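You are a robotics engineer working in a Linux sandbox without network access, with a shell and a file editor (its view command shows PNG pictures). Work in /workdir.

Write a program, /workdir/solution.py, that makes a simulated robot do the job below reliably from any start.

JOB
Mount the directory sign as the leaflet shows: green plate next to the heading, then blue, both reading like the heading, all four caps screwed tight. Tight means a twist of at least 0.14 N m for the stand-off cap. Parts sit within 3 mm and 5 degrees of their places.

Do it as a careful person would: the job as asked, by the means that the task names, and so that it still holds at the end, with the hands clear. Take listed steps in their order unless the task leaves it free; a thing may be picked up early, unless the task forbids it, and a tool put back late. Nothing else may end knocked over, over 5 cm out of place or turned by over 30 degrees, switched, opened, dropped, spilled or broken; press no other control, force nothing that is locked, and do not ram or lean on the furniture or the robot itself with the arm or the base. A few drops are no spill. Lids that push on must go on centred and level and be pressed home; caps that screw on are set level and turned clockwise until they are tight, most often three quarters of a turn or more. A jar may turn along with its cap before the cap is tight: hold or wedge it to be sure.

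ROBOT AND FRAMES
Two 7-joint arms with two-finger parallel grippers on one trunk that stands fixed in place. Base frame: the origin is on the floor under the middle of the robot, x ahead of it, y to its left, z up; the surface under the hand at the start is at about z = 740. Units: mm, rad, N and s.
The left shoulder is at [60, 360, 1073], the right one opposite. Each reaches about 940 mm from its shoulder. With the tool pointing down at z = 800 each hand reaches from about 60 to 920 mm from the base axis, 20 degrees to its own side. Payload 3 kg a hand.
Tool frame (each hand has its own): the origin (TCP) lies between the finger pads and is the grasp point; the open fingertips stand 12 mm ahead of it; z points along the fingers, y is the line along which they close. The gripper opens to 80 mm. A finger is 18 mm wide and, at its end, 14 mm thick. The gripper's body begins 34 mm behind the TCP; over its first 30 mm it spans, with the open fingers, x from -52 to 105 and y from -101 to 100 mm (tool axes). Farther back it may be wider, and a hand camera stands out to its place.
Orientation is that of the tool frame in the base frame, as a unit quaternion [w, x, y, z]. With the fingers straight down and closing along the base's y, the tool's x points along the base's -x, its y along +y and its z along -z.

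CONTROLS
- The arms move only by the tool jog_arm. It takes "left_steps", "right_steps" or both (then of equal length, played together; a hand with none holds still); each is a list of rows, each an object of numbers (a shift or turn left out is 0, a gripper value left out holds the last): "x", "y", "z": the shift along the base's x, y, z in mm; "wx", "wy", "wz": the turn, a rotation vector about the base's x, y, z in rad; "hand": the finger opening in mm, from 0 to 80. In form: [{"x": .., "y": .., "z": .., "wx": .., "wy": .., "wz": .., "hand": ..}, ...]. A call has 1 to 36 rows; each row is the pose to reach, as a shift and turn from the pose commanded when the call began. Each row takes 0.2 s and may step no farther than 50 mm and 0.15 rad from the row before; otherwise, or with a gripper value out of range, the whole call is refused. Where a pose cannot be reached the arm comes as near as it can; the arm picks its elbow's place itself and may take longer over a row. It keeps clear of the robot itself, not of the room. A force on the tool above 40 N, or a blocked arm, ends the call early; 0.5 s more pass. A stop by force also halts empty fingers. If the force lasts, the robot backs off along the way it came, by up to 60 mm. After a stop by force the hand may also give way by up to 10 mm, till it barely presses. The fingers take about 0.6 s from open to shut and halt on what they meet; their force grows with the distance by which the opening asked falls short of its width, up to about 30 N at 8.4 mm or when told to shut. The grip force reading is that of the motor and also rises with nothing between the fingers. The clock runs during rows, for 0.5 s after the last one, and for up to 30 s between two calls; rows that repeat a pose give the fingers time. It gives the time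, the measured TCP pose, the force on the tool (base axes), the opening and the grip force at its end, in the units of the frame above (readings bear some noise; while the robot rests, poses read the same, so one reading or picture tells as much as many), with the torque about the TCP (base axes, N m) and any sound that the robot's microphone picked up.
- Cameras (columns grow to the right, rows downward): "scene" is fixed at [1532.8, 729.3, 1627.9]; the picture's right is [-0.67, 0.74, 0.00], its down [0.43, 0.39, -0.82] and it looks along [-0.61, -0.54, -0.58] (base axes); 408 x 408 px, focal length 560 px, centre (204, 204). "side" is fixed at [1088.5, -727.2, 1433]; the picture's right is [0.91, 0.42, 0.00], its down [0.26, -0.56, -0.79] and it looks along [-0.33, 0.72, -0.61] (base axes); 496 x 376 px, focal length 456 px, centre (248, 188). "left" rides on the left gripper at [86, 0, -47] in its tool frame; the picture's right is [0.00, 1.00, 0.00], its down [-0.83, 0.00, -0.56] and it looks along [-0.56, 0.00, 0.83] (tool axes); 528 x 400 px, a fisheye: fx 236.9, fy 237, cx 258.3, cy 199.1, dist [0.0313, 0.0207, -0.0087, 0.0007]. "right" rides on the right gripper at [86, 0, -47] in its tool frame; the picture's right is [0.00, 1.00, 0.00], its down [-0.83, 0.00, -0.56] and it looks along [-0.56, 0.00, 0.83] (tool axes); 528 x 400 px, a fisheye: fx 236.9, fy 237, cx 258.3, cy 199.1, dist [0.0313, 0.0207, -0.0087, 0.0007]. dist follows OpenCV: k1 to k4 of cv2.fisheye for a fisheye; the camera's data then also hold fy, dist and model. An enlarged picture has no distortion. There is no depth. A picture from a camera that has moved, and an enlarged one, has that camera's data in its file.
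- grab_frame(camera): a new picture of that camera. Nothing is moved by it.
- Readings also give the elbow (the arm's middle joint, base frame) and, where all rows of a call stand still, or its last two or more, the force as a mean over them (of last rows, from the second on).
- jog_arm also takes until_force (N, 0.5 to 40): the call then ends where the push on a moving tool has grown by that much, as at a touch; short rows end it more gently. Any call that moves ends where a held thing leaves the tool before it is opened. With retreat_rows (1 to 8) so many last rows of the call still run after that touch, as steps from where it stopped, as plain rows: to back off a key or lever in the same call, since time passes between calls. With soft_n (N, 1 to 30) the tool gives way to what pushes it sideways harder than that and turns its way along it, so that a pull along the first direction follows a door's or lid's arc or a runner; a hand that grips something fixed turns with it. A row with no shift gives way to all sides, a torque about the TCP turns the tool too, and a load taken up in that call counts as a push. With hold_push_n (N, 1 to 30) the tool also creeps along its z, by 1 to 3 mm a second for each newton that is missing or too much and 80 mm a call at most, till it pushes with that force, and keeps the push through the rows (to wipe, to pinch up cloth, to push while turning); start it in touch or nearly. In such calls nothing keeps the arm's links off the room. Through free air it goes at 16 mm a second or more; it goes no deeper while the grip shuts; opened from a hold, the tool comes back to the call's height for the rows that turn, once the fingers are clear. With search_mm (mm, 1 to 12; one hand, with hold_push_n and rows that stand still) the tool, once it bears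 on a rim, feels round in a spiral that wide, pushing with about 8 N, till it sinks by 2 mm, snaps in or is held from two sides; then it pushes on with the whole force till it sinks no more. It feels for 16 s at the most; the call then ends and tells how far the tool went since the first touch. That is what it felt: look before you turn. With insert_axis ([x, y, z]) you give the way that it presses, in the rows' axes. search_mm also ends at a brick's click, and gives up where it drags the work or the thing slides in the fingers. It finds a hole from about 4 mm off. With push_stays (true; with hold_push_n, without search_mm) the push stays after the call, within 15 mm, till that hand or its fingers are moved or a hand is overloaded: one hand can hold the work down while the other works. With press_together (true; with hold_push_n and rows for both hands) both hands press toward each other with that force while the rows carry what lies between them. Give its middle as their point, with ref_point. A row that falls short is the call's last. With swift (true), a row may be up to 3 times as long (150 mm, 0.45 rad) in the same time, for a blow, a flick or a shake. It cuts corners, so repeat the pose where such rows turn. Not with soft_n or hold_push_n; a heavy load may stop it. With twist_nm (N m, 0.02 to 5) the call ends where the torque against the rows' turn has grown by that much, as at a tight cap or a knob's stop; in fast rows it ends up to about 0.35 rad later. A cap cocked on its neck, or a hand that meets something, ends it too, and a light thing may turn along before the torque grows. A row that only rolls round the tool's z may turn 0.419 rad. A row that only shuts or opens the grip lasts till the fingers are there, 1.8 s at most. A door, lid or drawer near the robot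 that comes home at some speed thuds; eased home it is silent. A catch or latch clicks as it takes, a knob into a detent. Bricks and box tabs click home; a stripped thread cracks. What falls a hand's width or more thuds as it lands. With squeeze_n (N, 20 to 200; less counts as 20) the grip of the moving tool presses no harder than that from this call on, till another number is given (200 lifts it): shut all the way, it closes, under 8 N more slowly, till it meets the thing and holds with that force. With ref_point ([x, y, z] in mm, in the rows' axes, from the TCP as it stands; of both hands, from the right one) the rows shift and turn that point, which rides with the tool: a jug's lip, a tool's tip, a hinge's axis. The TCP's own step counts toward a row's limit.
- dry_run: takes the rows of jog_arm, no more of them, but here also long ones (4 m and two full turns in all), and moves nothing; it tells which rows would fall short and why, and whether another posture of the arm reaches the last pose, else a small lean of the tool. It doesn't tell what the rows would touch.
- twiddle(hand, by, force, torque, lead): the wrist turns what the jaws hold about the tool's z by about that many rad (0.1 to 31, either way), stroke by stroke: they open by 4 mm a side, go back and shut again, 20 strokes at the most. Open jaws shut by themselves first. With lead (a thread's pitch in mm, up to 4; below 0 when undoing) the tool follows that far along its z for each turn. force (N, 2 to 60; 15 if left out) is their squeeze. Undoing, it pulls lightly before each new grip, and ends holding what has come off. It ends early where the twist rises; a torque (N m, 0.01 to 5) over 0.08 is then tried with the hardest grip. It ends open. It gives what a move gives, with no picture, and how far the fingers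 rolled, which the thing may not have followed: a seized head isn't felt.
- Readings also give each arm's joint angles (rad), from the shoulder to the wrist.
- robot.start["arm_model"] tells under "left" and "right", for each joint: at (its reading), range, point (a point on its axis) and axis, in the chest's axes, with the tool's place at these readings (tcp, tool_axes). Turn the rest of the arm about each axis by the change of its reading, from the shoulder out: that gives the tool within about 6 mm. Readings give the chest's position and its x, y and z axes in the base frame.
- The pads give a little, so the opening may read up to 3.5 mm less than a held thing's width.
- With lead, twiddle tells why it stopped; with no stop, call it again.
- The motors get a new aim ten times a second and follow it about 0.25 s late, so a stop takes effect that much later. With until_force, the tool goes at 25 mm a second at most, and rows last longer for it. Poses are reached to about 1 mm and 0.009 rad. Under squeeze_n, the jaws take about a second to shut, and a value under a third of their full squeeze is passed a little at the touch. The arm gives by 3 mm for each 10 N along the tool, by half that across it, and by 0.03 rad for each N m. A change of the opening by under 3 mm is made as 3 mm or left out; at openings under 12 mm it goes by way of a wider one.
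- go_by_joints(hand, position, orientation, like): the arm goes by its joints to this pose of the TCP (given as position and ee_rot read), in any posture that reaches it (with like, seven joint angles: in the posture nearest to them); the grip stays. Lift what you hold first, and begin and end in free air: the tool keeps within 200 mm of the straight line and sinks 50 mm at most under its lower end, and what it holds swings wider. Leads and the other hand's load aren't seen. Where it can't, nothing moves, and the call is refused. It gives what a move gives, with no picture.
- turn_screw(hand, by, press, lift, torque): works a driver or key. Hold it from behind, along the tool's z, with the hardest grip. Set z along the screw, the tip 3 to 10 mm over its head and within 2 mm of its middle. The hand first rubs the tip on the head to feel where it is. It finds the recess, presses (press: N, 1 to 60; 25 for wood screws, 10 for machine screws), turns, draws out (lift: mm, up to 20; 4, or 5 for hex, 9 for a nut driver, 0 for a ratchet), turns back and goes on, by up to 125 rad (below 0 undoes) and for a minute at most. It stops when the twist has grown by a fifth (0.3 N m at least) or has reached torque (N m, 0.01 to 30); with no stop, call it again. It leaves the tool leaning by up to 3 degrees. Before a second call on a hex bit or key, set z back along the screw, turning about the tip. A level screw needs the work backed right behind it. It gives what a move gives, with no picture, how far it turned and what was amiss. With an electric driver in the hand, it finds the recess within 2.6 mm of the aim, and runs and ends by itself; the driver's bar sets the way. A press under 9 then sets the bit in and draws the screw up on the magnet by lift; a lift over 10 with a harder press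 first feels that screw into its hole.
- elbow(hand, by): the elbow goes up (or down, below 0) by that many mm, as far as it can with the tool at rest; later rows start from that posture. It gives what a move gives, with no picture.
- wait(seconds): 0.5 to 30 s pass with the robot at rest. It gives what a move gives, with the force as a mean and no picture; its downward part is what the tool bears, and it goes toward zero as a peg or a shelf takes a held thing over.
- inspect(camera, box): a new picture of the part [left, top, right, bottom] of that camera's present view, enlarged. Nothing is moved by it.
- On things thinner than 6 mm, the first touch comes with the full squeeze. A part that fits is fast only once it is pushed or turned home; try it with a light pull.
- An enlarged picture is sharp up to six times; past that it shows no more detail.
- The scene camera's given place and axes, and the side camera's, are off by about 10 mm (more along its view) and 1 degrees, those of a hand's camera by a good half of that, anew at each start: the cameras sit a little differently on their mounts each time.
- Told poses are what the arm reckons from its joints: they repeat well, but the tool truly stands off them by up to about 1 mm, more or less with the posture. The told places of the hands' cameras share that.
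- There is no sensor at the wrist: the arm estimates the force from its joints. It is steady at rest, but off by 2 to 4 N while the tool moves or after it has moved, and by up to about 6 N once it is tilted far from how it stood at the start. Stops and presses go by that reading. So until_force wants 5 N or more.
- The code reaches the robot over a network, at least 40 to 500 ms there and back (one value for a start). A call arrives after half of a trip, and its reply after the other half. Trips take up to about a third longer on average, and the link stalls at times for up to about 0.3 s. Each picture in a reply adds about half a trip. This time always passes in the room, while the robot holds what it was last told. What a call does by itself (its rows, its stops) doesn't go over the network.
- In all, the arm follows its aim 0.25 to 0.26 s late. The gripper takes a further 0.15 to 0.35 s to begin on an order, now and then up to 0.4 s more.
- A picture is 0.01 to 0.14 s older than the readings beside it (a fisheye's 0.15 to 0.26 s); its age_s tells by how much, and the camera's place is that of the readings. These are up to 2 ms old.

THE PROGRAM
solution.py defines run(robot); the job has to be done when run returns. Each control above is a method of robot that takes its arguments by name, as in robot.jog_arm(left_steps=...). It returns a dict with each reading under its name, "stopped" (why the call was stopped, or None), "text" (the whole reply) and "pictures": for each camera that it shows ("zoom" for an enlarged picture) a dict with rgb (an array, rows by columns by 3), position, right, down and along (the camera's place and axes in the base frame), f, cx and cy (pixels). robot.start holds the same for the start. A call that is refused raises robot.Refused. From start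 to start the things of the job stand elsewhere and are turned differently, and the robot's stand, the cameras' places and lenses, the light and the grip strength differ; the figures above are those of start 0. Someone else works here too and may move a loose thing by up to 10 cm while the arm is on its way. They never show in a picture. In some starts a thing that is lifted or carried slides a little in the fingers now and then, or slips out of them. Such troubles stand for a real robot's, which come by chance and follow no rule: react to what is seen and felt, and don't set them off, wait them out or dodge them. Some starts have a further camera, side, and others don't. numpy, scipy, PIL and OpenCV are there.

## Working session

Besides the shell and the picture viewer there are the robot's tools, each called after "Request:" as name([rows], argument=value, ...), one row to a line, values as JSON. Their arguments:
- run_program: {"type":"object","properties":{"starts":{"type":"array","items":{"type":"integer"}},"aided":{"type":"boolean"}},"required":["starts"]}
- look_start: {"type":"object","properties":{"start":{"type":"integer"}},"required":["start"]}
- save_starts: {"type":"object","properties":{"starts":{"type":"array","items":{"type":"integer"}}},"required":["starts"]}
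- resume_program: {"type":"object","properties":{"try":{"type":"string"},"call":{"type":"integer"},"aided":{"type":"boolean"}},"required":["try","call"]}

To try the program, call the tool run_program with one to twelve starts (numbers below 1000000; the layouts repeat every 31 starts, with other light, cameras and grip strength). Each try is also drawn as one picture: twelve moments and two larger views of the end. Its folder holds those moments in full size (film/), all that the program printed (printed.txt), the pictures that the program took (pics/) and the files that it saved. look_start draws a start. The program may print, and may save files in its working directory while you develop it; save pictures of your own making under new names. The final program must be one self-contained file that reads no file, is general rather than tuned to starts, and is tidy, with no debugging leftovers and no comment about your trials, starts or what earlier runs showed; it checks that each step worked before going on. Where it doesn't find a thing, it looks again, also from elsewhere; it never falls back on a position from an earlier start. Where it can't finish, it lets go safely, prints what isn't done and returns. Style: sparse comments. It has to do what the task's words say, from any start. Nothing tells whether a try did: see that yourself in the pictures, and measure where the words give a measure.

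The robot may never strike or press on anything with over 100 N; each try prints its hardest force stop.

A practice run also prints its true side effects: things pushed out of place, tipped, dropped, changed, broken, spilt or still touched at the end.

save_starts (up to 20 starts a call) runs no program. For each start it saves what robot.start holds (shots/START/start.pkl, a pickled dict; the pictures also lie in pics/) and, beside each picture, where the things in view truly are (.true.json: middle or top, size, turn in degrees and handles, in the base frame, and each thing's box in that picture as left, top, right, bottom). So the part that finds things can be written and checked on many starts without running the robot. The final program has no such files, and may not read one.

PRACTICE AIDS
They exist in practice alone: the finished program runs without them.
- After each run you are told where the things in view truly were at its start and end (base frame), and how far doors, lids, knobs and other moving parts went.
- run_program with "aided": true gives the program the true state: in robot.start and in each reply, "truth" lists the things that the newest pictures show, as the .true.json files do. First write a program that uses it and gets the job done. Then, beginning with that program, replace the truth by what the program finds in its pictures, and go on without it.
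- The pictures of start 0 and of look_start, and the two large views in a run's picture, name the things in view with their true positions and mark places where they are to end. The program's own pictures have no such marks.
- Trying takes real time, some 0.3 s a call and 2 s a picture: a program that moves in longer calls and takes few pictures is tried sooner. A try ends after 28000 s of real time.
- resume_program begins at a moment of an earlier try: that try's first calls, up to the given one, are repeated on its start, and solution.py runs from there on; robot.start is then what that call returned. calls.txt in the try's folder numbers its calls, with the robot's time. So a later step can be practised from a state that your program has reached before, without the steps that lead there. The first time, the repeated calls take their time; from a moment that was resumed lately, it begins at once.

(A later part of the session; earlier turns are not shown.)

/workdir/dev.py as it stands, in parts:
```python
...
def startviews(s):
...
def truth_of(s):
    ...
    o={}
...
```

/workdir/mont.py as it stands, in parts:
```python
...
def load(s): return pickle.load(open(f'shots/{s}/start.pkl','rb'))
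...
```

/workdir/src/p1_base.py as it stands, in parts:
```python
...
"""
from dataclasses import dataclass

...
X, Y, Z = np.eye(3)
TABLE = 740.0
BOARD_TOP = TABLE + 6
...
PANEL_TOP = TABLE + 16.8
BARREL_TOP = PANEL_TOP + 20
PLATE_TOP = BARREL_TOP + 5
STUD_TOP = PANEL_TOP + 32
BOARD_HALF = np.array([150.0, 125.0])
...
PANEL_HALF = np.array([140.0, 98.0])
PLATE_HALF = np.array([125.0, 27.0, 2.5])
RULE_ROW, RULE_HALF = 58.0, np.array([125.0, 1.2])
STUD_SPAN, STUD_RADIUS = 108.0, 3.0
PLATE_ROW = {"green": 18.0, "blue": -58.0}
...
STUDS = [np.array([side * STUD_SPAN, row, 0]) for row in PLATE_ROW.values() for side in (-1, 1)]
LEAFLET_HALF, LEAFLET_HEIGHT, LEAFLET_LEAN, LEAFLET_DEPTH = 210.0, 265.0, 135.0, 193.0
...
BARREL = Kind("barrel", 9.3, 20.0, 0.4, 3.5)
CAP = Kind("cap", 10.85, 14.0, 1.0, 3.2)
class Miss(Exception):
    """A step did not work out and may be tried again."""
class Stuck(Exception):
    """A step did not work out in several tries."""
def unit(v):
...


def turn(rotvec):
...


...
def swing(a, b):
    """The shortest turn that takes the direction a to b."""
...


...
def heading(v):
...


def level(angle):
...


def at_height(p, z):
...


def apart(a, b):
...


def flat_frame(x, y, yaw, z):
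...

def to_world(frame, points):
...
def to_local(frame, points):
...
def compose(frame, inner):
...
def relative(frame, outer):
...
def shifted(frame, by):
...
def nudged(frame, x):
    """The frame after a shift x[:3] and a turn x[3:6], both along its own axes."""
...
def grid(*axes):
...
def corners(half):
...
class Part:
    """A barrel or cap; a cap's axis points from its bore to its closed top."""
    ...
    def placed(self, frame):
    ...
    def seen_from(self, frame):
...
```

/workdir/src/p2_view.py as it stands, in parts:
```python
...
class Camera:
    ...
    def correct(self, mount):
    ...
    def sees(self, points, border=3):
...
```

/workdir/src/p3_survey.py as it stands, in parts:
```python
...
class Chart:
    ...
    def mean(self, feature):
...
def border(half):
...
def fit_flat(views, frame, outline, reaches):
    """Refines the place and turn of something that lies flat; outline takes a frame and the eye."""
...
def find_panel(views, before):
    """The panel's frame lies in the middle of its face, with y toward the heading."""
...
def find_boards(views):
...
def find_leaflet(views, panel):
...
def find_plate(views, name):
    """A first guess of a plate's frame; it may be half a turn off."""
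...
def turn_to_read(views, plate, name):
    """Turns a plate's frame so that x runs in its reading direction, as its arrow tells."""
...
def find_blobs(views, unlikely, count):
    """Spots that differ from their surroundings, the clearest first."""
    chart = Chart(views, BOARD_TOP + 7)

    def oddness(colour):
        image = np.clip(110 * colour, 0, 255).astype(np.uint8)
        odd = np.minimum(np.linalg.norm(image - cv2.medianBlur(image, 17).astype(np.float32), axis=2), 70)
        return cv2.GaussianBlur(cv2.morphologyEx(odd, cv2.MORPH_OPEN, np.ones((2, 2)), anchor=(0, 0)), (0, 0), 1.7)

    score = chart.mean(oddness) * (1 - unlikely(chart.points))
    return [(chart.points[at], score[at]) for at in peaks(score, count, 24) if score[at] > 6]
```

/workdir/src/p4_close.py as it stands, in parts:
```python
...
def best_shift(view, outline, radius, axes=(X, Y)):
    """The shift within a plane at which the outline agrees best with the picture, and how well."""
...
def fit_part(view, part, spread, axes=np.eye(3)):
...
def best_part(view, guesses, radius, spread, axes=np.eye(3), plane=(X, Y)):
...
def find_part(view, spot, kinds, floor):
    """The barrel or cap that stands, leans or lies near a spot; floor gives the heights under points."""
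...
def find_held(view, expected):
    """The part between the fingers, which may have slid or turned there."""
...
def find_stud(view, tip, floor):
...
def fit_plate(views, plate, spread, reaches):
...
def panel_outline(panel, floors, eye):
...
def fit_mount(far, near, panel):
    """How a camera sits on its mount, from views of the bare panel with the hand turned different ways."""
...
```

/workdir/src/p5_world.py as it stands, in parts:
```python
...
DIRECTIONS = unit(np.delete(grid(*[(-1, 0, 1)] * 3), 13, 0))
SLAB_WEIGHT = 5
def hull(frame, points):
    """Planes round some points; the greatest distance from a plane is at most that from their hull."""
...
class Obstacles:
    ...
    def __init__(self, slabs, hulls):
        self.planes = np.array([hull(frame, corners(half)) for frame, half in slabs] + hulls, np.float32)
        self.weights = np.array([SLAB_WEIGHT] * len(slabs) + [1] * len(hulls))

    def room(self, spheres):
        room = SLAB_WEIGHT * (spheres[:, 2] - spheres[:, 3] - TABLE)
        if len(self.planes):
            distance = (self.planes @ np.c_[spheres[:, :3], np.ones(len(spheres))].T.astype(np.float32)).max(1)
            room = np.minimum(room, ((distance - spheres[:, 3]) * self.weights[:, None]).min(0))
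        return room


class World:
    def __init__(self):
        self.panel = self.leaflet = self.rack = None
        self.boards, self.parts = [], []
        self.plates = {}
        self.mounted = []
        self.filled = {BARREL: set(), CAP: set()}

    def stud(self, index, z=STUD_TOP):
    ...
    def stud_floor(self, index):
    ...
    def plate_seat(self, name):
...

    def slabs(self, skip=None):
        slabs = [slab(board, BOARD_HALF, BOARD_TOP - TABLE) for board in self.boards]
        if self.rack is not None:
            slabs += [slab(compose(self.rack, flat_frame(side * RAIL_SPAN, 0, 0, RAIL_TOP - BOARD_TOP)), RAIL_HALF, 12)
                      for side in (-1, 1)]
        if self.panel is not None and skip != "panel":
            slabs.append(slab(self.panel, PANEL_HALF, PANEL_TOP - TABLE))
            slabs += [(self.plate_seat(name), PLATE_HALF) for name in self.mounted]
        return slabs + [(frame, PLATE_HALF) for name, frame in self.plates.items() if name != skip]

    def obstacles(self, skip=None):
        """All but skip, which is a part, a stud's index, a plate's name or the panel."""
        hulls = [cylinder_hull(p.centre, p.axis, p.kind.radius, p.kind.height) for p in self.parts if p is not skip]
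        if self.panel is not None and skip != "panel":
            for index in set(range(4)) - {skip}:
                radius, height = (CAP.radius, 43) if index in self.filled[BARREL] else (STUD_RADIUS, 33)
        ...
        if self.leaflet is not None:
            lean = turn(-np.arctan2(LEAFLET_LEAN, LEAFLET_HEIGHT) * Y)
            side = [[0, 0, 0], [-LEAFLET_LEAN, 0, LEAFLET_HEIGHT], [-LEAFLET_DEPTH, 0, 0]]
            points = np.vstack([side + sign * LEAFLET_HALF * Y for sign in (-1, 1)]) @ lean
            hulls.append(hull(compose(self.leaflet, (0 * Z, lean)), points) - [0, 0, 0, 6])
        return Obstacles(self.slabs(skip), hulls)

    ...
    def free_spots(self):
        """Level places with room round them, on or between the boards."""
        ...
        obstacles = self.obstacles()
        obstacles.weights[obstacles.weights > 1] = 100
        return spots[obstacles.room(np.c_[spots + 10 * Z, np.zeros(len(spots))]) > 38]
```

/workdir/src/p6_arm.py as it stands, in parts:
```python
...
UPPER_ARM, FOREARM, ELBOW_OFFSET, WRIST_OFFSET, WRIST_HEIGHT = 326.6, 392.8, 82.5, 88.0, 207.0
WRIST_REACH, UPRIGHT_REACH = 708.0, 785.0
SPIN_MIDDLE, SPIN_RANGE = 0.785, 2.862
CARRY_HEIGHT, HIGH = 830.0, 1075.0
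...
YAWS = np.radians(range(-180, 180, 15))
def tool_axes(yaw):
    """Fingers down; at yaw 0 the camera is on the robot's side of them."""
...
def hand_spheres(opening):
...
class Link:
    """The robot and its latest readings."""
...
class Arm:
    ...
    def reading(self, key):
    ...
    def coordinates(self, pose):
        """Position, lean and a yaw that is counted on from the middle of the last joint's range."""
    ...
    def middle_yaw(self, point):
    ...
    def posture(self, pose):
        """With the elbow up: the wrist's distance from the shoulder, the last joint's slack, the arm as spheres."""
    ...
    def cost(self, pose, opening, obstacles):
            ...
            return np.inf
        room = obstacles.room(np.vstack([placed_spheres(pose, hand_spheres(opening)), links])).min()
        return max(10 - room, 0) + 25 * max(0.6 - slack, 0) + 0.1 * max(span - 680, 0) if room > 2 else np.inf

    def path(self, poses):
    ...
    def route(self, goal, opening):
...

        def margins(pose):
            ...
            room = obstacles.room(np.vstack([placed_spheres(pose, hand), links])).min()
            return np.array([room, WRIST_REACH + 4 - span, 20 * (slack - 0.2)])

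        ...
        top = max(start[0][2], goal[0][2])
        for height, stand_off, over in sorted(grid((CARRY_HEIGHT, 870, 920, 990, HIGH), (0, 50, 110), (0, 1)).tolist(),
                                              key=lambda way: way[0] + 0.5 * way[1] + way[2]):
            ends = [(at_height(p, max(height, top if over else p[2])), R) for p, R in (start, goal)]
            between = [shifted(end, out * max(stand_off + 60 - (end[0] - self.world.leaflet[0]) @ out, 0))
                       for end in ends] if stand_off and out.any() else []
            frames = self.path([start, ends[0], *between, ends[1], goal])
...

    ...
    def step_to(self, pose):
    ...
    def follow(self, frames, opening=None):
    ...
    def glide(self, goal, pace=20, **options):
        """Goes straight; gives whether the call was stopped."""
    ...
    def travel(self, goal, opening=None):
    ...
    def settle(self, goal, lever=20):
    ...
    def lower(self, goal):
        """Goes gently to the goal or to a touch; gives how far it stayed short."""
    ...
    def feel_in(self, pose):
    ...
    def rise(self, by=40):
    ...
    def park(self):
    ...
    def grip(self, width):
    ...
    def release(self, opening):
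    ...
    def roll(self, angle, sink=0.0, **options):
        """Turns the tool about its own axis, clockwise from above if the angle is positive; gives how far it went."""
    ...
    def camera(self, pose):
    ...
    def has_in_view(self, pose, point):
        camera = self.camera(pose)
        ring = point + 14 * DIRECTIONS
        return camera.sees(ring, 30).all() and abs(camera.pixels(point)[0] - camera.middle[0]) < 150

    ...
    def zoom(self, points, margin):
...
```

```bash
cd /workdir && python3 - <<'E'
s=open('src/p6_arm.py').read()
s=s.replace("WRIST_REACH, UPRIGHT_REACH = 708.0, 785.0","WRIST_REACH, UPRIGHT_REACH = 716.0, 790.0")
s=s.replace('''        return max(10 - room, 0) + 25 * max(0.6 - slack, 0) + 0.1 * max(span - 680, 0) if room > 2 else np.inf
''','''        strain = 25 * max(0.6 - slack, 0) + 0.05 * max(span - 670, 0) + 0.7 * max(span - 707, 0)
        return max(10 - room, 0) + strain if room > 2 else np.inf
''')
s=s.replace("WRIST_REACH + 4 - span","WRIST_REACH + 1 - span")
s=s.replace('''        for height, stand_off, over in sorted(grid((CARRY_HEIGHT, 870, 920, 990, HIGH), (0, 50, 110), (0, 1)).tolist(),
                                              key=lambda way: way[0] + 0.5 * way[1] + way[2]):
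''','''        ways = grid((CARRY_HEIGHT, 870, 920, 990, HIGH), (0, 50, 110), (0, 1)) if out.any() else [(HIGH, 0, 1)]
        for height, stand_off, over in sorted(ways, key=lambda way: way[0] + 0.5 * way[1] + way[2]):
''').replace("if stand_off and out.any() else []","if stand_off else []")
s=s.replace('''        ring = point + 14 * DIRECTIONS
        return camera.sees(ring, 30).all() and abs''','''        camera.blockers = [self.world.leaflet_face()]
        return camera.sees(point + 14 * DIRECTIONS, 30).all() and abs''')
open('src/p6_arm.py','w').write(s)
s=open('src/p5_world.py').read()
a=s.index('    def room(self'); b=s.index('class World')
s=s[:a]+'''    def distances(self, points):
        return (self.planes @ np.c_[points, np.ones(len(points))].T.astype(np.float32)).max(1)

    def room(self, spheres):
        to_table = SLAB_WEIGHT * (spheres[:, 2] - spheres[:, 3] - TABLE)
        return np.vstack([to_table, (self.distances(spheres[:, :3]) - spheres[:, 3]) * self.weights[:, None]]).min()


'''+s[b:]
s=s.replace('''for frame, half in slabs] + hulls, np.float32)
''','''for frame, half in slabs] + hulls, np.float32)
        self.planes = self.planes.reshape(-1, len(DIRECTIONS), 4)
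''')
s=s.replace('''            lean = turn(-np.arctan2(LEAFLET_LEAN, LEAFLET_HEIGHT) * Y)
            side = [[0, 0, 0], [-LEAFLET_LEAN, 0, LEAFLET_HEIGHT], [-LEAFLET_DEPTH, 0, 0]]
            points = np.vstack([side + sign * LEAFLET_HALF * Y for sign in (-1, 1)]) @ lean
            hulls.append(hull(compose(self.leaflet, (0 * Z, lean)), points) - [0, 0, 0, 6])
''','''            face, _ = self.leaflet_face()
            side = [[0, 0, 0], [-LEAFLET_LEAN, 0, LEAFLET_HEIGHT], [-LEAFLET_DEPTH, 0, 0]]
            points = to_world(self.leaflet, np.vstack([side + sign * LEAFLET_HALF * Y for sign in (-1, 1)]))
            hulls.append(hull(face, to_local(face, points)) - [0, 0, 0, self.leaflet_margin])
''').replace('''    def slabs(self, skip=None):''','''    def leaflet_face(self):
        middle = np.array([-LEAFLET_LEAN, 0, LEAFLET_HEIGHT]) / 2
        frame = compose(self.leaflet, (middle, turn(swing(Z, unit(middle)))))
        return frame, np.array([1, LEAFLET_HALF, np.linalg.norm(middle)])

    def slabs(self, skip=None):''').replace("        self.boards, self.parts = [], []\n","        self.leaflet_margin = 25\n        self.boards, self.parts = [], []\n")
s=s.replace('''        obstacles.weights[obstacles.weights > 1] = 100
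        return spots[obstacles.room(np.c_[spots + 10 * Z, np.zeros(len(spots))]) > 38]
''','''        return spots[obstacles.distances(spots + 10 * Z)[obstacles.weights == 1].min(0) > 38]
''')
open('src/p5_world.py','w').write(s)
s=open('src/p6_arm.py').read()
s=s.replace("links])).min()","links]))")
open('src/p6_arm.py','w').write(s)
E
cat > src/p7_plan.py <<'E'
# ---------------------------------------------------------------- planning

GRIP_HEIGHT = 15.3
PLAY = 11
PITCHES = (0, 0.2, -0.2, -0.35, 0.4, 0.6, 0.7, 0.77)
PANEL_GYRATION = 21000.0


@dataclass
class Grasp:
    arm: Arm
    pose: tuple
    width: float
    cost: float


def backed_off(pose, distance):
    """The pose drawn upward within the plane between the fingers."""
    across = pose[1][:, 1]
    return shifted(pose, distance * unit(Z - across * across[2]))


def approach_cost(arm, pose, opening, obstacles):
    worst = 0
    for distance in (0, 15, 45):
        worst = max(worst, arm.cost(backed_off(pose, distance), opening, obstacles))
        if worst == np.inf:
            return worst
    return worst + 0.5 * abs(arm.coordinates(pose)[5] - arm.coordinates(arm.pose)[5])


def part_grasps(arm, part, pitches):
    """The ways to take a part, best first. At pitch 0 a standing part is taken along its axis."""
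    if apart(part.centre, arm.shoulder) > UPRIGHT_REACH + 110:
        return []
    kind, obstacles = part.kind, arm.world.obstacles(part)
    if abs(part.axis[2]) > 0.7:
        up, lift = part.axis * np.sign(part.axis[2]), GRIP_HEIGHT - kind.height / 2
        holds = [(turn(swing(Z, up)) @ tool_axes(yaw), 2 * kind.radius) for yaw in YAWS]
    else:
        up, lift = Z, GRIP_HEIGHT - kind.radius
        holds = [(tool_axes(heading(part.axis) + k * np.pi / 2), (2 * kind.radius, kind.height)[k % 2]) for k in range(4)]
    grasps = []
    for (axes, width), pitch in product(holds, pitches):
        pose = (part.centre + (lift + 2.2 * abs(pitch) ** 0.5) * up - 3.5 * np.sin(pitch) * axes[:, 0],
                axes @ turn(pitch * Y))
        cost = approach_cost(arm, pose, width + PLAY, obstacles) + 6 * abs(pitch) + 15 * abs(axes[2, 1])
        grasps.append(Grasp(arm, pose, width, cost))
    return sorted((grasp for grasp in grasps if grasp.cost < np.inf), key=lambda grasp: grasp.cost)


def landing(held):
    """How a held part is set down as upright as the hand allows: its tilt, and the tool's pose over the spot."""
    kind, hand, options = held.kind, hand_spheres(2 * held.kind.radius + PLAY), []
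    for axis in (held.axis, -held.axis) if kind is BARREL else (held.axis,):
        righting = swing(tool_axes(0) @ axis, Z)
        for share in np.linspace(0, 1, int(np.linalg.norm(righting) / 0.04) + 2):
            axes = turn(share * righting) @ tool_axes(0)
            part = Part(kind, axes @ held.centre, axes @ axis)
            origin = (part.half_height + 1.5) * Z - part.centre
            if (hand[:, :3] @ axes[2] - hand[:, 3]).min() + origin[2] > 1:
                options.append((part.tilt, (origin, axes)))
    if not options:
        raise Miss(f"the {kind.name} sits too deep between the fingers")
    best = min(options, key=lambda option: option[0])
    stands_up = best[0] < np.arctan2(kind.radius, kind.height / 2) - 0.14
    return best if stands_up else min(options, key=lambda option: abs(option[0] - np.pi / 2))


def set_down_pose(arm, held, takers, near):
    """A pose that sets the held part on a free spot from which one of the takers can lift it upright."""
    _, inner = landing(held)
    kind, obstacles, found = held.kind, arm.world.obstacles(), []

    def detour(spot):
        return apart(spot, near) + 150 * (spot[2] > BOARD_TOP)

    for spot in sorted(arm.world.free_spots(), key=detour):
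        nearby = [taker for taker in takers if apart(spot, taker.shoulder) < UPRIGHT_REACH - 25]
        if not nearby or apart(spot, arm.shoulder) > UPRIGHT_REACH:
            continue
        poses = [compose((spot, turn(yaw * Z)), inner) for yaw in YAWS]
        costs = [approach_cost(arm, pose, 2 * kind.radius + PLAY, obstacles) for pose in poses]
        if min(costs) < np.inf:
            again = [grasp.cost for taker in nearby
                     for grasp in part_grasps(taker, Part(kind, spot + kind.height / 2 * Z, Z), [0])[:6]]
            if len(again) >= 6:
                found.append((min(costs) + np.mean(again) + 0.03 * detour(spot), poses[np.argmin(costs)]))
        if len(found) == 8:
            break
    return min(found, key=lambda option: option[0])[1] if found else None


def turning_range(arm, index, z):
    """The longest run of yaws through which the hand is free to turn over a stud."""
    point, obstacles = arm.world.stud(index, z), arm.world.obstacles(index)
    if apart(point, arm.shoulder) > UPRIGHT_REACH:
        return []
    yaws = arm.middle_yaw(point) + np.linspace(-2.25, 2.25, 19)
    runs = groupby(yaws, lambda yaw: arm.cost((point, tool_axes(yaw)), 2 * CAP.radius + PLAY, obstacles) < 8)
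    return max((list(run) for free, run in runs if free), key=len, default=[])


def stud_workers(arms, index):
    return [arm for arm in arms if len(turning_range(arm, index, PANEL_TOP + GRIP_HEIGHT)) > 5]


def plate_grasp(arms, name):
    """The best way to take a plate across its width that also brings it to its seat."""
    world, grasps = arms[0].world, []
    obstacles, width = world.obstacles(name), 2 * PLATE_HALF[1]
    for arm, end, offset, lift in product(arms, (0, np.pi), (22, 34, 46), (0, 6, 11.7)):
        inner = compose(flat_frame(0, 0, end, lift), (-offset * X, tool_axes(0)))
        pose = compose(world.plates[name], inner)
        cost = approach_cost(arm, pose, width + 16, obstacles) + 0.1 * offset + 2 * lift
        if cost < np.inf:
            cost += approach_cost(arm, compose(world.plate_seat(name), inner), width + 7, obstacles)
        grasps.append(Grasp(arm, pose, width, cost))
    best = min(grasps, key=lambda grasp: grasp.cost)
    return best if best.cost < np.inf else None


def within_reach(arms):
    return (all(stud_workers(arms, index) for index in range(4) if index not in arms[0].world.filled[CAP])
            and all(plate_grasp(arms, name) for name in arms[0].world.plates))


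def dragged(panel, index, shift):
    """The panel's frames while it trails behind one of its studs."""
    frames, steps = [], int(np.linalg.norm(shift) / 10)
    for _ in range(steps):
        stud = to_world(panel, STUDS[index])
        lever = panel[0] - stud
        spin = turn(-np.cross(lever, shift / steps) / (lever @ lever + PANEL_GYRATION))
        panel = stud + shift / steps + spin @ lever, spin @ panel[1]
        frames.append(panel)
    return frames


def plan_drag(arms):
    """A short pull at a stud that brings the panel within reach: arm, stud, the tool's axes and the shift."""
    world = arms[0].world
    obstacles, rim = world.obstacles("panel"), border(PANEL_HALF)[:, :3] - 13 * Z
    plate_arm = min(arms, key=lambda arm: sum(apart(plate[0], arm.shoulder) for plate in world.plates.values()))
    part_arm = min(arms, key=lambda arm: sum(apart(part.centre, arm.shoulder) for part in world.parts))

    def awkwardness(panel):
        studs = to_world(panel, STUDS)
        reach = {arm: apart(studs.T, arm.shoulder) - UPRIGHT_REACH for arm in arms}
        seats = (studs[::2] + studs[1::2]) / 2
        over = np.r_[np.minimum(*reach.values()) + 15, 75 - to_local(world.leaflet, studs)[:, 0],
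                     (apart(seats.T, plate_arm.shoulder) - UPRIGHT_REACH + 15) * bool(world.plates)]
        return 3 * np.maximum(over, 0).sum() + 10 * (reach[part_arm] > -8).sum()

    options, before = [], obstacles.distances(to_world(world.panel, rim)).min(1)
    for index, angle in product(range(4), YAWS):
        for step, panel in enumerate(dragged(world.panel, index, 140.1 * level(angle)), 1):
            if (obstacles.distances(to_world(panel, rim)).min(1) < np.minimum(before - 1, 6 + step)).any():
                break
            if step > 1:
                options.append((awkwardness(panel) + step, index, 10 * step * level(angle)))
    for cost, index, shift in sorted(options, key=lambda option: option[0]):
        start, free = world.stud(index, STUD_TOP - 8), world.obstacles(index)
        costs = {(arm, yaw): sum(approach_cost(arm, (start + k * shift, tool_axes(yaw)), 18, free) for k in (0, 1))
                 + 6 * abs(np.cos(yaw - heading(shift))) for arm in arms for yaw in YAWS
                 if apart(start, arm.shoulder) < UPRIGHT_REACH}
        if min(costs.values(), default=np.inf) < np.inf and cost < awkwardness(world.panel) + 10:
            arm, yaw = min(costs, key=costs.get)
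            return arm, index, tool_axes(yaw), shift
    raise Miss("the panel cannot be drawn within reach")


def lookouts(arm, point, height):
    """Poses at a height from which the hand's camera sees a point, with their costs."""
    obstacles, homeward = arm.world.obstacles(), unit(at_height(arm.shoulder - point, 0))
    for back, out in sorted(product((0, 40, 80, 120, 160), (0, 50, 100)), key=sum):
        place = at_height(point, height) + back * homeward + out * arm.world.leaflet[1][:, 0]
        if apart(place, arm.shoulder) < UPRIGHT_REACH - 10:
            poses = [(place, tool_axes(yaw)) for yaw in arm.middle_yaw(place) + np.linspace(-2.2, 2.2, 17)]
            costs = [approach_cost(arm, pose, arm.opening, obstacles) + 0.05 * (back + out) for pose in poses]
            found = [(cost, pose) for cost, pose in zip(costs, poses) if cost < 18 and arm.has_in_view(pose, point)]
            if len(found) > 2:
                return found
    return []


E
sed -i 's/^from dataclasses import dataclass/from dataclasses import dataclass\nfrom itertools import groupby, product/' src/p1_base.py
cat > src/p8_job.py <<'E'
# ---------------------------------------------------------------- the job

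TRIES = 6
PITCH = 1.0
CAP_SET = STUD_TOP - 4
SURVEY_STOPS = [(480, 200), (610, 200), (740, 200)]


class Job:
    def __init__(self, robot):
        self.world = World()
        link = Link(robot)
        self.arms = [Arm(link, self.world, name) for name in ("left", "right")]
        self.active = self.arms[0]
        self.surveys = 0
        self.tight = set()
        self.way_back = None

    def move(self, arm, pose, opening=None):
        for other in self.arms:
            if other is not arm:
                other.park()
        self.active = arm
        arm.travel(pose, opening)

    def by_nearness(self, point):
        return sorted(self.arms, key=lambda arm: apart(point, arm.shoulder) - 120 * (arm is self.active))

    def go_and_see(self, point, height, arms=None):
        """Brings a camera to see a point from about that height of the hand, unless one does already."""
        arm = self.active
        if (arm in (arms or self.arms) and arm.has_in_view(arm.pose, point) and arm.pose[0][2] > point[2] + 25
                and np.linalg.norm(arm.camera(arm.pose).eye - point) < 1.3 * (height + 50 - point[2]) + 20):
            return arm
        for extra, arm in product((0, 60, 150), arms or self.by_nearness(point)):
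            found = lookouts(arm, point, height + extra)
            if found:
                self.move(arm, min(found, key=lambda option: option[0])[1])
                return arm
        raise Miss("no camera can be brought to look there")

    # Finding

    def survey(self):
        """Finds everything anew, from other standpoints each time."""
        world, overview = self.world, {}
        aside = 35 * level(2.4 * self.surveys) * (self.surveys > 0)
        self.surveys += 1
        for arm in sorted(self.arms, key=lambda arm: arm is not self.active):
            overview[arm] = []
            for x, y in SURVEY_STOPS:
                self.move(arm, (np.array([x, arm.side * y, HIGH]) + aside, tool_axes(0)), 80)
                overview[arm].append(arm.frame())
        views = sum(overview.values(), [])
        world.panel = find_panel(views, world.panel)
        world.leaflet = find_leaflet(views, world.panel)
        if not all(arm.calibrated for arm in self.arms):
            for arm in reversed(overview):
                self.calibrate(arm, overview[arm])
            world.leaflet, world.leaflet_margin = find_leaflet(views, world.panel), 6
        world.boards = find_boards(views)
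        world.plates = {name: self.sight_plate(views, name) for name in PLATE_ROW if name not in world.mounted}
        if world.boards and world.plates and world.rack is None:
            world.rack = min(world.boards, key=lambda board: apart(board[0], world.plates["blue"][0]))
        self.find_parts(views)

    def calibrate(self, arm, overview):
        world, near = self.world, []
        options = [(lookouts(arm, world.stud(index), STUD_TOP + 40), index) for index in range(4)]
        found, index = max(options, key=lambda o: len(o[0]) - 0.03 * apart(world.stud(o[1]), arm.shoulder))
        if not found:
            raise Miss(f"the {arm.name} camera cannot be brought near the panel")
        for _, pose in found[len(found) // 6], found[len(found) // 2], found[-1 - len(found) // 6]:
            self.move(arm, pose)
            near += [arm.frame(), arm.zoom(world.stud(index, STUD_TOP - 15), 35)]
        arm.mount, world.panel = fit_mount(overview, near, world.panel)
        arm.calibrated = True
        for view in overview:
            view.correct(arm.mount)

    @staticmethod
    def sight_plate(views, name):
        plate = find_plate(views, name)
        for spread in [4, 4, 12, 0, 0, 0.03], [3, 3, 6, 0.1, 0.1, 0.02]:
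            plate = fit_plate(views, plate, spread, (6, 4, 3, 2)) or plate
        return turn_to_read(views, plate, name)

    def find_parts(self, views):
        world = self.world
        world.parts = []
        wanted = 8 - sum(map(len, world.filled.values()))
        blobs = find_blobs(views, world.clutter, wanted + 12)
        while blobs and len(world.parts) < wanted:
            likely = range(min(wanted - len(world.parts), len(blobs)))
            spot = blobs.pop(min(likely, key=lambda i: apart(blobs[i], self.active.pose[0])))
            if all(apart(spot, part.centre) > 14 for part in world.parts):
                self.identify(spot, (BARREL, CAP))

    def identify(self, spot, kinds):
        world = self.world
        part = find_part(self.go_and_see(spot, 900).zoom(spot, 28), spot, kinds, world.floor)
        if part and all(apart(part.centre, other.centre) > 12 for other in world.parts):
            world.parts.append(part)

    def measure_panel(self, arm):
        """Measures the panel at both ends."""
        world, views = self.world, []
        for side in (-1, 1):
            ends = to_world(world.panel, [[side * STUD_SPAN, row, 15] for row in (RULE_ROW, PLATE_ROW["blue"])])
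            views.append(self.go_and_see(ends.mean(0), 890, [arm]).zoom(ends, 25))
            views[-1].blockers = [(world.plate_seat(name), PLATE_HALF - 0.2) for name in world.mounted]
        floors = [world.stud_floor(index) for index in range(4)]
        shifts = [best_shift(view, panel_outline(world.panel, floors, view.eye), 14)[0] for view in views]
        along, across = world.panel[1].T[:2]
        guess = nudged(world.panel, np.r_[np.mean(shifts, 0) @ world.panel[1],
                                          0, 0, (shifts[1] - shifts[0]) @ across / (2 * STUD_SPAN)])
        panel, share = fit_flat(views, guess, lambda frame, eye: panel_outline(frame, floors, eye), FINE)
        if share < 0.5:
            raise Miss("the panel is not where it was")
        world.panel = panel

    def sees_on_stud(self, kind, index):
        """Whether a barrel or cap sits level on that stud; the panel's place is corrected by it."""
        world = self.world
        centre = world.stud(index, (PANEL_TOP if kind is BARREL else PLATE_TOP + 1.5) + kind.height / 2)
        view = self.go_and_see(centre, 830).zoom(centre, 20)
        part = best_part(view, [Part(kind, centre, Z)], 9, [2, 2, 2, 0.1, 0.1, 0.1])
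        if part is None or apart(part.centre, centre) > 8 or abs(part.centre[2] - centre[2]) > 4 or part.tilt > 0.15:
            return False
        world.panel = shifted(world.panel, at_height(fit_part(view, part, [1, 1, 1, 0, 0, 0]).centre - centre, 0))
        world.parts = [other for other in world.parts if apart(other.centre, centre) > 10]
        return True

    def sees_mounted(self, name):
        seat = self.world.plate_seat(name)
        view = self.go_and_see(seat[0], 930).zoom(to_world(seat, corners(PLATE_HALF)), 12)
        plate = fit_plate([view], seat, [2, 2, 3, 0.03, 0.03, 0.01], (10, 7, 5, 3, 2))
        ends = [[-STUD_SPAN, 0, 0], [STUD_SPAN, 0, 0]]
        return plate is not None and np.abs(to_world(plate, ends) - to_world(seat, ends)).max() < 3.5

    # Handling

    def close_on(self, grasp):
        arm = grasp.arm
        arm.glide(backed_off(grasp.pose, 24))
        arm.settle(backed_off(grasp.pose, 24), 10)
        if arm.lower(grasp.pose) > 2.5 and arm.lower(grasp.pose) > 2.5:
            raise Miss("the fingers met something on their way down")
        arm.grip(grasp.width)

    def pick(self, grasp, part):
        arm, world = grasp.arm, self.world
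        self.move(arm, backed_off(grasp.pose, 45), grasp.width + PLAY)
        seen = find_part(arm.zoom(part.centre, 24), part.centre, [part.kind], world.floor)
        if seen is None or abs(seen.axis @ part.axis) < 0.9:
            raise Miss(f"the {part.kind.name} is not where it was")
        spin = turn(swing(part.axis, seen.axis * np.sign(seen.axis @ part.axis)))
        grasp.pose = seen.centre + spin @ (grasp.pose[0] - part.centre), spin @ grasp.pose[1]
        self.close_on(grasp)
        world.parts.remove(part)
        arm.load = seen.seen_from(arm.pose)
        arm.rise()

    def look_in_hand(self, arm, *also):
        expected = arm.load.placed(arm.pose)
        view = arm.zoom([expected.centre, *also], 18)
        arm.load = find_held(view, expected).seen_from(arm.pose)
        return view

    def set_down(self, arm, takers):
        near = arm.pose[0]
        for _ in range(2):
            pose = set_down_pose(arm, arm.load, takers, near)
            if pose is None:
                raise Miss(f"there is no free spot for the {arm.load.kind.name}")
            self.move(arm, backed_off(pose, 35))
            before, near = arm.load, pose[0]
            self.look_in_hand(arm)
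            if np.linalg.norm(arm.load.centre - before.centre) < 2 and abs(arm.load.axis @ before.axis) > 0.99:
                break
        arm.lower(shifted(pose, -3.5 * Z))
        part = arm.load.placed(arm.pose)
        arm.release(arm.width + PLAY)
        arm.glide(backed_off(arm.pose, 45))
        return part

    def shift_part(self, kind, takers):
        """Stands a part upright where one of the takers can lift it along its axis."""
        options = []
        for arm, part in product(self.arms, self.world.parts):
            for grasp in part_grasps(arm, part, PITCHES)[:30:1 if part.tilt > 0.8 else 6] if part.kind is kind else []:
                tilt, _ = landing(part.seen_from(grasp.pose))
                way = min(apart(part.centre, taker.shoulder) for taker in takers)
                options.append((grasp.cost + 60 * tilt + 0.02 * way, grasp, part))
        for _, grasp, part in sorted(options, key=lambda option: option[0])[:6]:
            if set_down_pose(grasp.arm, part.seen_from(grasp.pose), takers, part.centre) is not None:
                self.pick(grasp, part)
                return self.identify(self.set_down(grasp.arm, takers).centre, [kind])
        raise Miss(f"no {kind.name} can be reached")

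    def fetch(self, kind, index):
        """Takes a part along its axis, with an arm that can work at the stud."""
        world = self.world
        takers = stud_workers(self.arms, index)
        if not takers:
            raise Miss("the stud is out of reach")
        for _ in range(4):
            options = [(grasp, part) for arm, part in product(takers, world.parts)
                       if part.kind is kind and part.tilt < 0.6 for grasp in part_grasps(arm, part, [0])[:1]]
            if options:
                grasp, part = min(options, key=lambda o: o[0].cost + 10 * (o[0].arm is not self.active)
                                  + 0.01 * apart(o[1].centre, world.stud(index)))
                self.pick(grasp, part)
                return grasp.arm
            self.shift_part(kind, takers)
        raise Miss(f"no {kind.name} could be stood upright")

    def slip_over_stud(self, arm, index, yaw, depth):
        """Sets the held part on a stud, down to where its foot is at that height."""
        world = self.world

        def pose_for(z):
            axes = turn(swing(tool_axes(yaw) @ arm.load.axis, Z)) @ tool_axes(yaw)
            return world.stud(index, z) - axes @ arm.load.foot, axes

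        for _ in range(3):
            self.move(arm, pose_for(STUD_TOP + 17))
            tip = world.stud(index)
            view = self.look_in_hand(arm, tip - 10 * Z)
            world.panel = shifted(world.panel, find_stud(view, tip, world.stud_floor(index)) - tip)
            if np.linalg.norm(arm.step_to(pose_for(STUD_TOP + 17)) * [1, 1, 1, 50, 50, 50]) < 5:
                break
        arm.settle(pose_for(STUD_TOP + 3))
        arm.lower(pose_for(depth - 2))
        seat = pose_for(depth)
        if arm.pose[0][2] - seat[0][2] > 1.8 and arm.feel_in(seat) > 1.8:
            raise Miss(f"the {arm.load.kind.name} does not go over the stud")

    # The steps of the leaflet

    def draw_panel_near(self):
        world = self.world
        for _ in range(4):
            if within_reach(self.arms):
                return
            arm, index, axes, shift = plan_drag(self.arms)
            tip = world.stud(index)
            self.move(arm, (tip + 35 * Z, axes), 18)
            tip = find_stud(arm.zoom(tip - 12 * Z, 22), tip, world.stud_floor(index))
            world.panel = shifted(world.panel, tip - world.stud(index))
            self.close_on(Grasp(arm, (tip - 8 * Z, axes), 2 * STUD_RADIUS, 0))
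            arm.glide(shifted(arm.pose, shift), pace=8)
            arm.release(18)
            arm.rise()
            world.panel = dragged(world.panel, index, shift)[-1]
            world.panel = find_panel([self.go_and_see(world.panel[0], 960).frame()], world.panel)
            self.measure_panel(self.active)
        raise Miss("the panel is out of reach")

    def mount_barrel(self, index):
        arm = self.fetch(BARREL, index)
        yaws = turning_range(arm, index, PANEL_TOP + GRIP_HEIGHT)[2:-2]
        now = arm.coordinates(arm.pose)[5]
        self.slip_over_stud(arm, index, min(yaws, key=lambda yaw: abs(yaw - now)), PANEL_TOP)
        arm.release(arm.width + PLAY)
        arm.rise(50)

    def mount_plate(self, name):
        world = self.world
        grasp = plate_grasp(self.arms, name)
        if grasp is None:
            raise Miss(f"the {name} plate cannot be reached")
        arm = grasp.arm
        self.measure_panel(arm)
        self.move(arm, backed_off(grasp.pose, 80), grasp.width + 16)
        plate = fit_plate([arm.frame()], world.plates[name], [4, 4, 2, 0.03, 0.02, 0.03], (12, 8, 5, 3, 2))
        if plate is None:
            raise Miss(f"the {name} plate is not where it was")
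        grasp.pose = compose(plate, relative(world.plates[name], grasp.pose))
        self.close_on(grasp)
        del world.plates[name]
        self.way_back, arm.load = plate, (name, relative(arm.pose, plate))
        arm.rise(60)
        self.lay_plate(arm, world.plate_seat(name), STUD_TOP - BARREL_TOP)

    def lay_plate(self, arm, seat, clearance):
        def pose_for(height):
            return compose(shifted(seat, height * Z), relative(arm.load[1], (0 * Z, np.eye(3))))

        for _ in range(3):
            self.move(arm, pose_for(clearance + 26))
            plate = fit_plate([arm.frame()], compose(arm.pose, arm.load[1]), [4, 1, 2, 0.02, 0.1, 0.02], (20, 14, 9, 6, 4, 3))
            if plate is None:
                raise Miss("the plate is not to be seen between the fingers")
            arm.load = arm.load[0], relative(arm.pose, plate)
            if np.linalg.norm(arm.step_to(pose_for(clearance + 26)) * [1, 1, 1, 120, 120, 120]) < 4:
                break
        arm.settle(pose_for(clearance + 4), 100)
        arm.lower(pose_for(-2))
        if arm.pose[0][2] - pose_for(0)[0][2] > 2 and arm.feel_in(pose_for(0)) > 2:
            raise Miss("the plate does not go down")
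        arm.release(arm.width + 8)
        arm.rise(50)

    def set_cap(self, index):
        arm = self.fetch(CAP, index)
        yaws = turning_range(arm, index, CAP_SET + GRIP_HEIGHT)
        now = arm.coordinates(arm.pose)[5]
        self.slip_over_stud(arm, index, min(yaws[5:], key=lambda yaw: abs(yaw - now)), CAP_SET)
        axis = self.world.stud(index), np.eye(3)
        hold = relative(axis, arm.pose)
        arm.load = None
        arm.follow([compose((axis[0], turn(-angle * Z)), hold) for angle in np.linspace(0.125, 1.25, 10)])
        arm.release(arm.width + PLAY)
        arm.rise(25)

    def tighten(self, index):
        world = self.world
        ranges = {arm: turning_range(arm, index, PLATE_TOP + GRIP_HEIGHT) for arm in self.arms}
        arm = max(ranges, key=lambda arm: len(ranges[arm]) + 6 * (arm is self.active))
        yaws, turned = ranges[arm], 1.0
        if len(yaws) < 3:
            raise Miss("the cap is out of reach")
        self.move(arm, (world.stud(index, CAP_SET + GRIP_HEIGHT + 25), tool_axes(yaws[-1])), 2 * CAP.radius + PLAY)
        if not self.sees_on_stud(CAP, index):
            raise Miss("the cap is not where it was")
        while turned < 27:
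            foot = max(CAP_SET - PITCH * turned / (2 * np.pi), PLATE_TOP)
            start = world.stud(index, foot + GRIP_HEIGHT), tool_axes(yaws[-1])
            if arm.pose[0][2] > start[0][2] + 5:
                arm.lower(start)
            arm.settle(start, 10)
            arm.grip(2 * CAP.radius)
            before = arm.reading("torque")[2]
            stroke = arm.roll(yaws[-1] - yaws[0], PITCH * (yaws[-1] - yaws[0]) / (2 * np.pi) * (foot > PLATE_TOP))
            held = arm.reading("torque")[2]
            turned += stroke
            arm.release(2 * CAP.radius + PLAY)
            print("stroke", round(turned, 1), before, held, arm.reading("torque")[2], arm.link.state["text"][-0:][:0])
            arm.roll(-stroke)
        arm.rise(30)
        self.tight.add(index)

    # Trying and trying again

    def let_go(self):
        """Puts down what is held, opens the fingers and lifts them clear."""
        arm = self.active
        if arm.load is not None:
            try:
                arm.rise(max(STUD_TOP + 40 - arm.pose[0][2], 5))
                if isinstance(arm.load, Part):
                    self.set_down(arm, self.arms)
                else:
                    self.lay_plate(arm, self.way_back, 0)
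                return
            except Miss as miss:
                print(f"Putting down: {miss}.")
        arm.release(min(arm.opening + 12, 80))
        arm.glide(backed_off(arm.pose, max(STUD_TOP + 45 - arm.pose[0][2], 5)))

    def attempt(self, step, action, done=lambda: True, check_first=False):
        for count in range(TRIES):
            try:
                if count:
                    self.let_go()
                    self.survey()
                    if check_first and done():
                        return
                    if step != "look round":
                        self.draw_panel_near()
                action()
                if done():
                    return
                raise Miss("it is not seen to be done")
            except Miss as miss:
                print(f"To {step}: {miss}.")
        raise Stuck(step)

    def run(self):
        world = self.world
        self.attempt("look round", lambda: self.survey() if self.surveys == 0 else None)
        self.attempt("bring the panel within reach", self.draw_panel_near)
        supply = np.mean([part.centre for part in world.parts], 0)
        shoulder = min((arm.shoulder for arm in self.arms), key=lambda shoulder: apart(shoulder, supply))
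        order = sorted(range(4), key=lambda index: -apart(world.stud(index), shoulder))
        for index in order:
            self.attempt("mount a barrel", lambda: self.mount_barrel(index), lambda: self.sees_on_stud(BARREL, index), True)
            world.filled[BARREL].add(index)
        for name in PLATE_ROW:
            self.attempt(f"mount the {name} plate", lambda: self.mount_plate(name), lambda: self.sees_mounted(name), True)
            world.plates.pop(name, None)
            world.mounted.append(name)
        for index in order:
            self.attempt("set a cap on", lambda: self.set_cap(index), lambda: self.sees_on_stud(CAP, index), True)
            world.filled[CAP].add(index)
            self.attempt("tighten a cap", lambda: self.tighten(index))

    def unfinished(self):
        counts = [(4 - len(self.world.filled[BARREL]), "barrels not mounted"), (4 - len(self.tight), "caps not tight")]
        return ([f"{count} {what}" for count, what in counts if count]
                + [f"the {name} plate not mounted" for name in PLATE_ROW if name not in self.world.mounted])


def run(robot):
    job = Job(robot)
    try:
        job.run()
    except Stuck as step:
        print(f"Gave up trying to {step}.")
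        job.let_go()
    for arm in job.arms:
        arm.park()
    print("Not done: " + ", ".join(job.unfinished()) + "." if job.unfinished() else "The sign is mounted.")
E
sed -i 's/return \[(chart.points\[at\], score\[at\]) for at in/return [chart.points[at] for at in/' src/p3_survey.py
cat > mk <<'E'
#!/bin/sh
# mk: final build; mk d: with logging
cat src/p*.py > solution.py
[ "$1" = d ] && cat dbg.py >> solution.py
[ -n "$2" ] && cat $2 >> solution.py
python3 -m py_compile solution.py && wc -l solution.py
E
chmod +x mk
cat > t6.py <<'E'
from dev import *
import sys,time,copy
class FakeLink:
    def __init__(s,d): s.state=d
def world_of(s):
    T=truth_of(s); w=World(); w.leaflet_margin=6; g=lambda n:[t for t in T if t['name']==n]
    F=lambda t,z,o=0:flat_frame(*t['centre'][:2],np.radians(t['yaw']+o),z)
    w.panel=F(g('directory panel')[0],PANEL_TOP)
    pb=g('plate board')[0]; w.rack=F(pb,746,90)
    w.boards=[w.rack,F(g('stand-off board')[0],746,90) if g('stand-off board') else flat_frame(750,385,0,746)]
    if g('directory leaflet'): w.leaflet=compose(F(g('directory leaflet')[0],741,-90),flat_frame(96,0,0,0))
    else: w.leaflet=find_leaflet(startviews(s),w.panel)
    w.plates={n:F(g(n+' door plate')[0],760.5) for n in PLATE_ROW}
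    for k in (BARREL,CAP):
        for t in g('stand-off '+k.name):
            c=np.array(t['centre']); ax=Z.copy()
            if t['tilt']>60: ax=level(np.radians(t['yaw']+LY))
            elif t['tilt']>5:
                l=to_local(w.boards[1],c)[:2]; i=np.argmax(np.abs(l)-BOARD_HALF); d=w.boards[1][1][:,i]*np.sign(l[i])
                ax=np.cos(np.radians(t['tilt']))*Z+np.sin(np.radians(t['tilt']))*d
            w.parts.append(Part(k,c,ax))
    d=pickle.load(open(f'shots/{s}/start.pkl','rb')); L=FakeLink(d)
    return w,[Arm(L,w,n) for n in('left','right')]
LY=90
if __name__=='__main__':
  for s in map(int,sys.argv[1:]):
    t0=time.time(); w,A=world_of(s); o=[s]
    rng=lambda:' '.join('/'.join(str(len(turning_range(a,i,772))) for a in A) for i in range(4))
    o.append(rng())
    for k in range(3):
        if within_reach(A): break
        try: a,i,ax,sh=plan_drag(A)
        except Miss as m: o.append('NODRAG'); break
        w.panel=dragged(w.panel,i,sh)[-1]; o+=['DRAG',a.name[0],i,sh[:2].round(),rng()]
    o.append('|')
    for n in PLATE_ROW: g=plate_grasp(A,n); o.append(g and f'{g.arm.name[0]}{g.cost:.0f}')
    o.append('|')
    for p in w.parts:
        r=''.join(f'{a.name[0]}{g[0].cost:.0f}' for a in A for g in [part_grasps(a,p,[0]) if p.tilt<.6 else []] if g)
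        if not r:
            gs=[(g.cost+60*landing(p.seen_from(g.pose))[0],g) for a in A for g in part_grasps(a,p,PITCHES)[:30]]
            if gs:
                g=min(gs,key=lambda x:x[0])[1]; sd=set_down_pose(g.arm,p.seen_from(g.pose),A,p.centre)
                r=f'[{g.arm.name[0]}{g.cost:.0f} p{np.degrees(np.arccos(-g.pose[1][2,2])):.0f} t{np.degrees(landing(p.seen_from(g.pose))[0]):.0f} sp{g.arm.posture(g.pose)[0]:.0f}{"" if sd else " NOSPOT"}]'
            else: r=f'NONE{p.centre}'
        o.append(r)
    print(*o,round(time.time()-t0),flush=True)
E
python3 t6.py $(seq 0 15) > v/o1 2>&1 & python3 t6.py $(seq 16 30) > v/o2 2>&1; wait; cat v/o1 v/o2
```

```text
0 19/19 19/19 0/19 19/0 | r7 r10 | [l1 p11 t0 sp429] [l5 p11 t29 sp532] l0 l2 l0 l0 [l2 p11 t0 sp684] [l3 p11 t0 sp699] 3
1 19/19 19/19 19/19 19/19 | l6 l6 | r0 r0 r0 [r4 p6 t0 sp681] l0 l0 r0 r0 1
2 19/19 19/19 0/19 19/0 | r7 r10 | [l1 p11 t0 sp439] l0 l0 l0 l0 l1 [l3 p11 t0 sp703] [l11 p40 t0 sp711] 3
3 19/19 19/0 19/19 19/19 | l5 l5 | r0 r0 l1r0 r0 l0 l0r0 l0r0 l0r0 1
4 19/19 19/0 0/19 19/0 | r7 r15 | [l1 p11 t0 sp462] l0 l0 l0 l0 l0 l7 [l7 p15 t0 sp674] 2
5 19/19 19/0 19/19 0/0 DRAG r 2 [-15. -26.] 7/6 19/0 19/19 0/19 | r6 r7 | [l1 p11 t0 sp431] [l1 p11 t0 sp451] l0r0 l0 l0 l0 l0 [l4 p20 t0 sp694] 3
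6 19/19 0/0 19/19 0/0 DRAG l 0 [-57.  57.] 6/7 19/0 6/7 19/0 | r6 r6 | [l2 p11 t0 sp420] l0 l0 l4 l4 l5 l0 l4 l0 l5 l4 2
7 19/19 19/0 19/19 19/0 | r7 r7 | [l3 p11 t0 sp418] [l1 p11 t0 sp432] l0 l0 l0 l0 l0 [l3 p3 t0 sp684] 3
8 19/19 19/19 19/19 19/19 | l6 l6 | r0 r0 r0 r0 l0 l0r0 r0 l0r0 1
9 0/0 19/19 0/0 19/19 DRAG r 1 [-42. -42.] 0/19 0/0 0/0 6/6 DRAG l 3 [  0. -20.] 0/19 0/5 0/0 6/6 DRAG r 1 [-5. 19.] 0/19 0/0 0/0 6/6 | r5 r5 | l6 l0r8 l0 [l9 p10 t0 sp707] l0 l0 l0 l1 2
10 19/19 0/0 19/19 0/0 DRAG r 2 [-69. -40.] 19/19 0/19 14/13 0/19 | r6 r6 | [l4 p20 t0 sp367] l0r0 l0 l0r2 l0 l0 l0 [l4 p20 t0 sp693] 3
11 19/19 0/19 19/0 0/19 | l6 l6 | r0 r0 r0 r0 l0 l0r0 l0r0 r0 4
12 19/19 0/0 19/19 0/0 DRAG r 2 [-68.  18.] 19/19 0/19 8/6 0/19 | r6 r6 | [l1 p11 t0 sp432] l0 l0 l0 l0 l0 l0 [l4 p20 t0 sp688] 3
13 0/19 19/19 0/0 0/0 DRAG l 1 [-68. -18.] 0/19 19/19 0/19 19/19 | r10 r11 | [l1 p11 t0 sp610] l0 l0 l0 l0 l1 [l3 p11 t0 sp704] [l14 p40 t0 sp715] 3
14 19/19 19/0 19/19 19/19 | l5 l5 | l0r0 r0 r0 [r4 p6 t0 sp686] [l10 p11 t0 sp622] [r12 p12 t0 sp407] l2r0 r1 3
15 0/19 19/19 0/19 19/19 | r8 r12 | [l6 p20 t20 sp425] [l3 p11 t0 sp470] l0r0 l0 l0 l1 [l3 p0 t0 sp688] [l4 p20 t0 sp692] 3
16 19/19 19/19 19/19 19/19 | l6 l6 | r0 r0 r0 r1 l0 l0r0 l2r0 r0 4
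17 19/19 0/19 0/5 0/19 DRAG l 0 [ 10. -17.] 19/19 0/19 7/6 0/19 | r6 r6 | [l2 p11 t0 sp495] l0 [l2 p11 t0 sp552] l0 l0 l1 l2 [l2 p11 t0 sp696] 4
18 19/19 19/19 19/19 19/0 | l8 l12 | r0 r0 r0 r1 l0 l0r0 r0 l0r0 4
19 19/0 19/19 19/0 19/19 | l6 l6 | l0r0 r0 r0 r0 l0 l0r0 l2r0 r0 1
20 19/19 19/19 0/19 19/0 | r7 r9 | [l1 p11 t0 sp415] l4 l0 l7 l0 l0 l0 [l7 p40 t0 sp702] 2
21 19/19 19/19 19/19 19/19 | l5 l5 | [r8 p44 t20 sp539] r1 r1 [r6 p15 t0 sp680] l0 l1r0 r0 r1 2
22 19/0 0/0 19/0 0/19 DRAG r 3 [-60.  -0.] 19/0 0/19 19/0 19/19 DRAG l 0 [-50.  -0.] 19/0 0/19 19/0 19/19 | r9 r6 | l0 l0 l0 l0 l1 l0 l8 [l11 p22 t0 sp706] 2
23 19/19 0/0 19/19 0/19 DRAG r 3 [-25. -43.] 19/19 0/19 7/6 0/19 | r6 r6 | [r3 p11 t0 sp649] l2r7 l0 l0 l0 l0 l0 l0 2
24 19/19 0/0 0/19 0/0 DRAG r 2 [-100.   -0.] 7/6 0/0 15/19 0/0 DRAG r 2 [-10. -17.] 0/5 0/0 0/6 0/0 NODRAG | r6 r6 | [l1 p11 t0 sp535] l0 l0r1 l0 l0 l0 l0 [l5 p20 t0 sp704] 20
25 0/0 7/6 0/0 0/0 DRAG l 3 [ 0. 40.] 0/0 6/6 0/0 5/0 DRAG l 3 [-5. 19.] 0/0 0/0 19/0 0/0 DRAG l 2 [ 0. 50.] 0/0 6/6 19/0 5/0 | r5 r6 | [l4 p14 t0 sp454] l0 [l5 p20 t20 sp543] l0 l0 l0 l6 [l11 p23 t0 sp712] 3
26 0/0 19/19 0/0 19/19 DRAG l 1 [-69. -40.] 0/19 8/6 0/19 19/19 | r5 r5 | [r1 p11 t0 sp618] l0 l0r1 l0 l0 l0r6 l1 [l6 p20 t0 sp708] 3
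27 19/19 0/0 19/19 0/0 DRAG l 2 [-50. -87.] 7/6 0/19 19/19 0/19 | r6 r6 | [l1 p11 t0 sp416] [l1 p11 t0 sp470] l0r1 l0 l0 l9 [l2 p11 t0 sp694] [l7 p40 t0 sp702] 4
28 19/0 19/19 19/0 6/7 | r5 r5 | NONE[480. 379. 749.] [l1 p11 t0 sp415] l0 [l6 p11 t29 sp603] l0 l0 l0 [l4 p4 t0 sp689] 2
29 19/19 19/19 0/19 19/0 | r7 r10 | [l1 p11 t0 sp437] l0r2 l0r0 l0 l0 l1 l0 l0 2
30 19/19 19/19 19/19 19/0 | l8 l12 | r0 r0 r0 [r5 p20 t20 sp631] l0 l0 l1r0 r0 4
```

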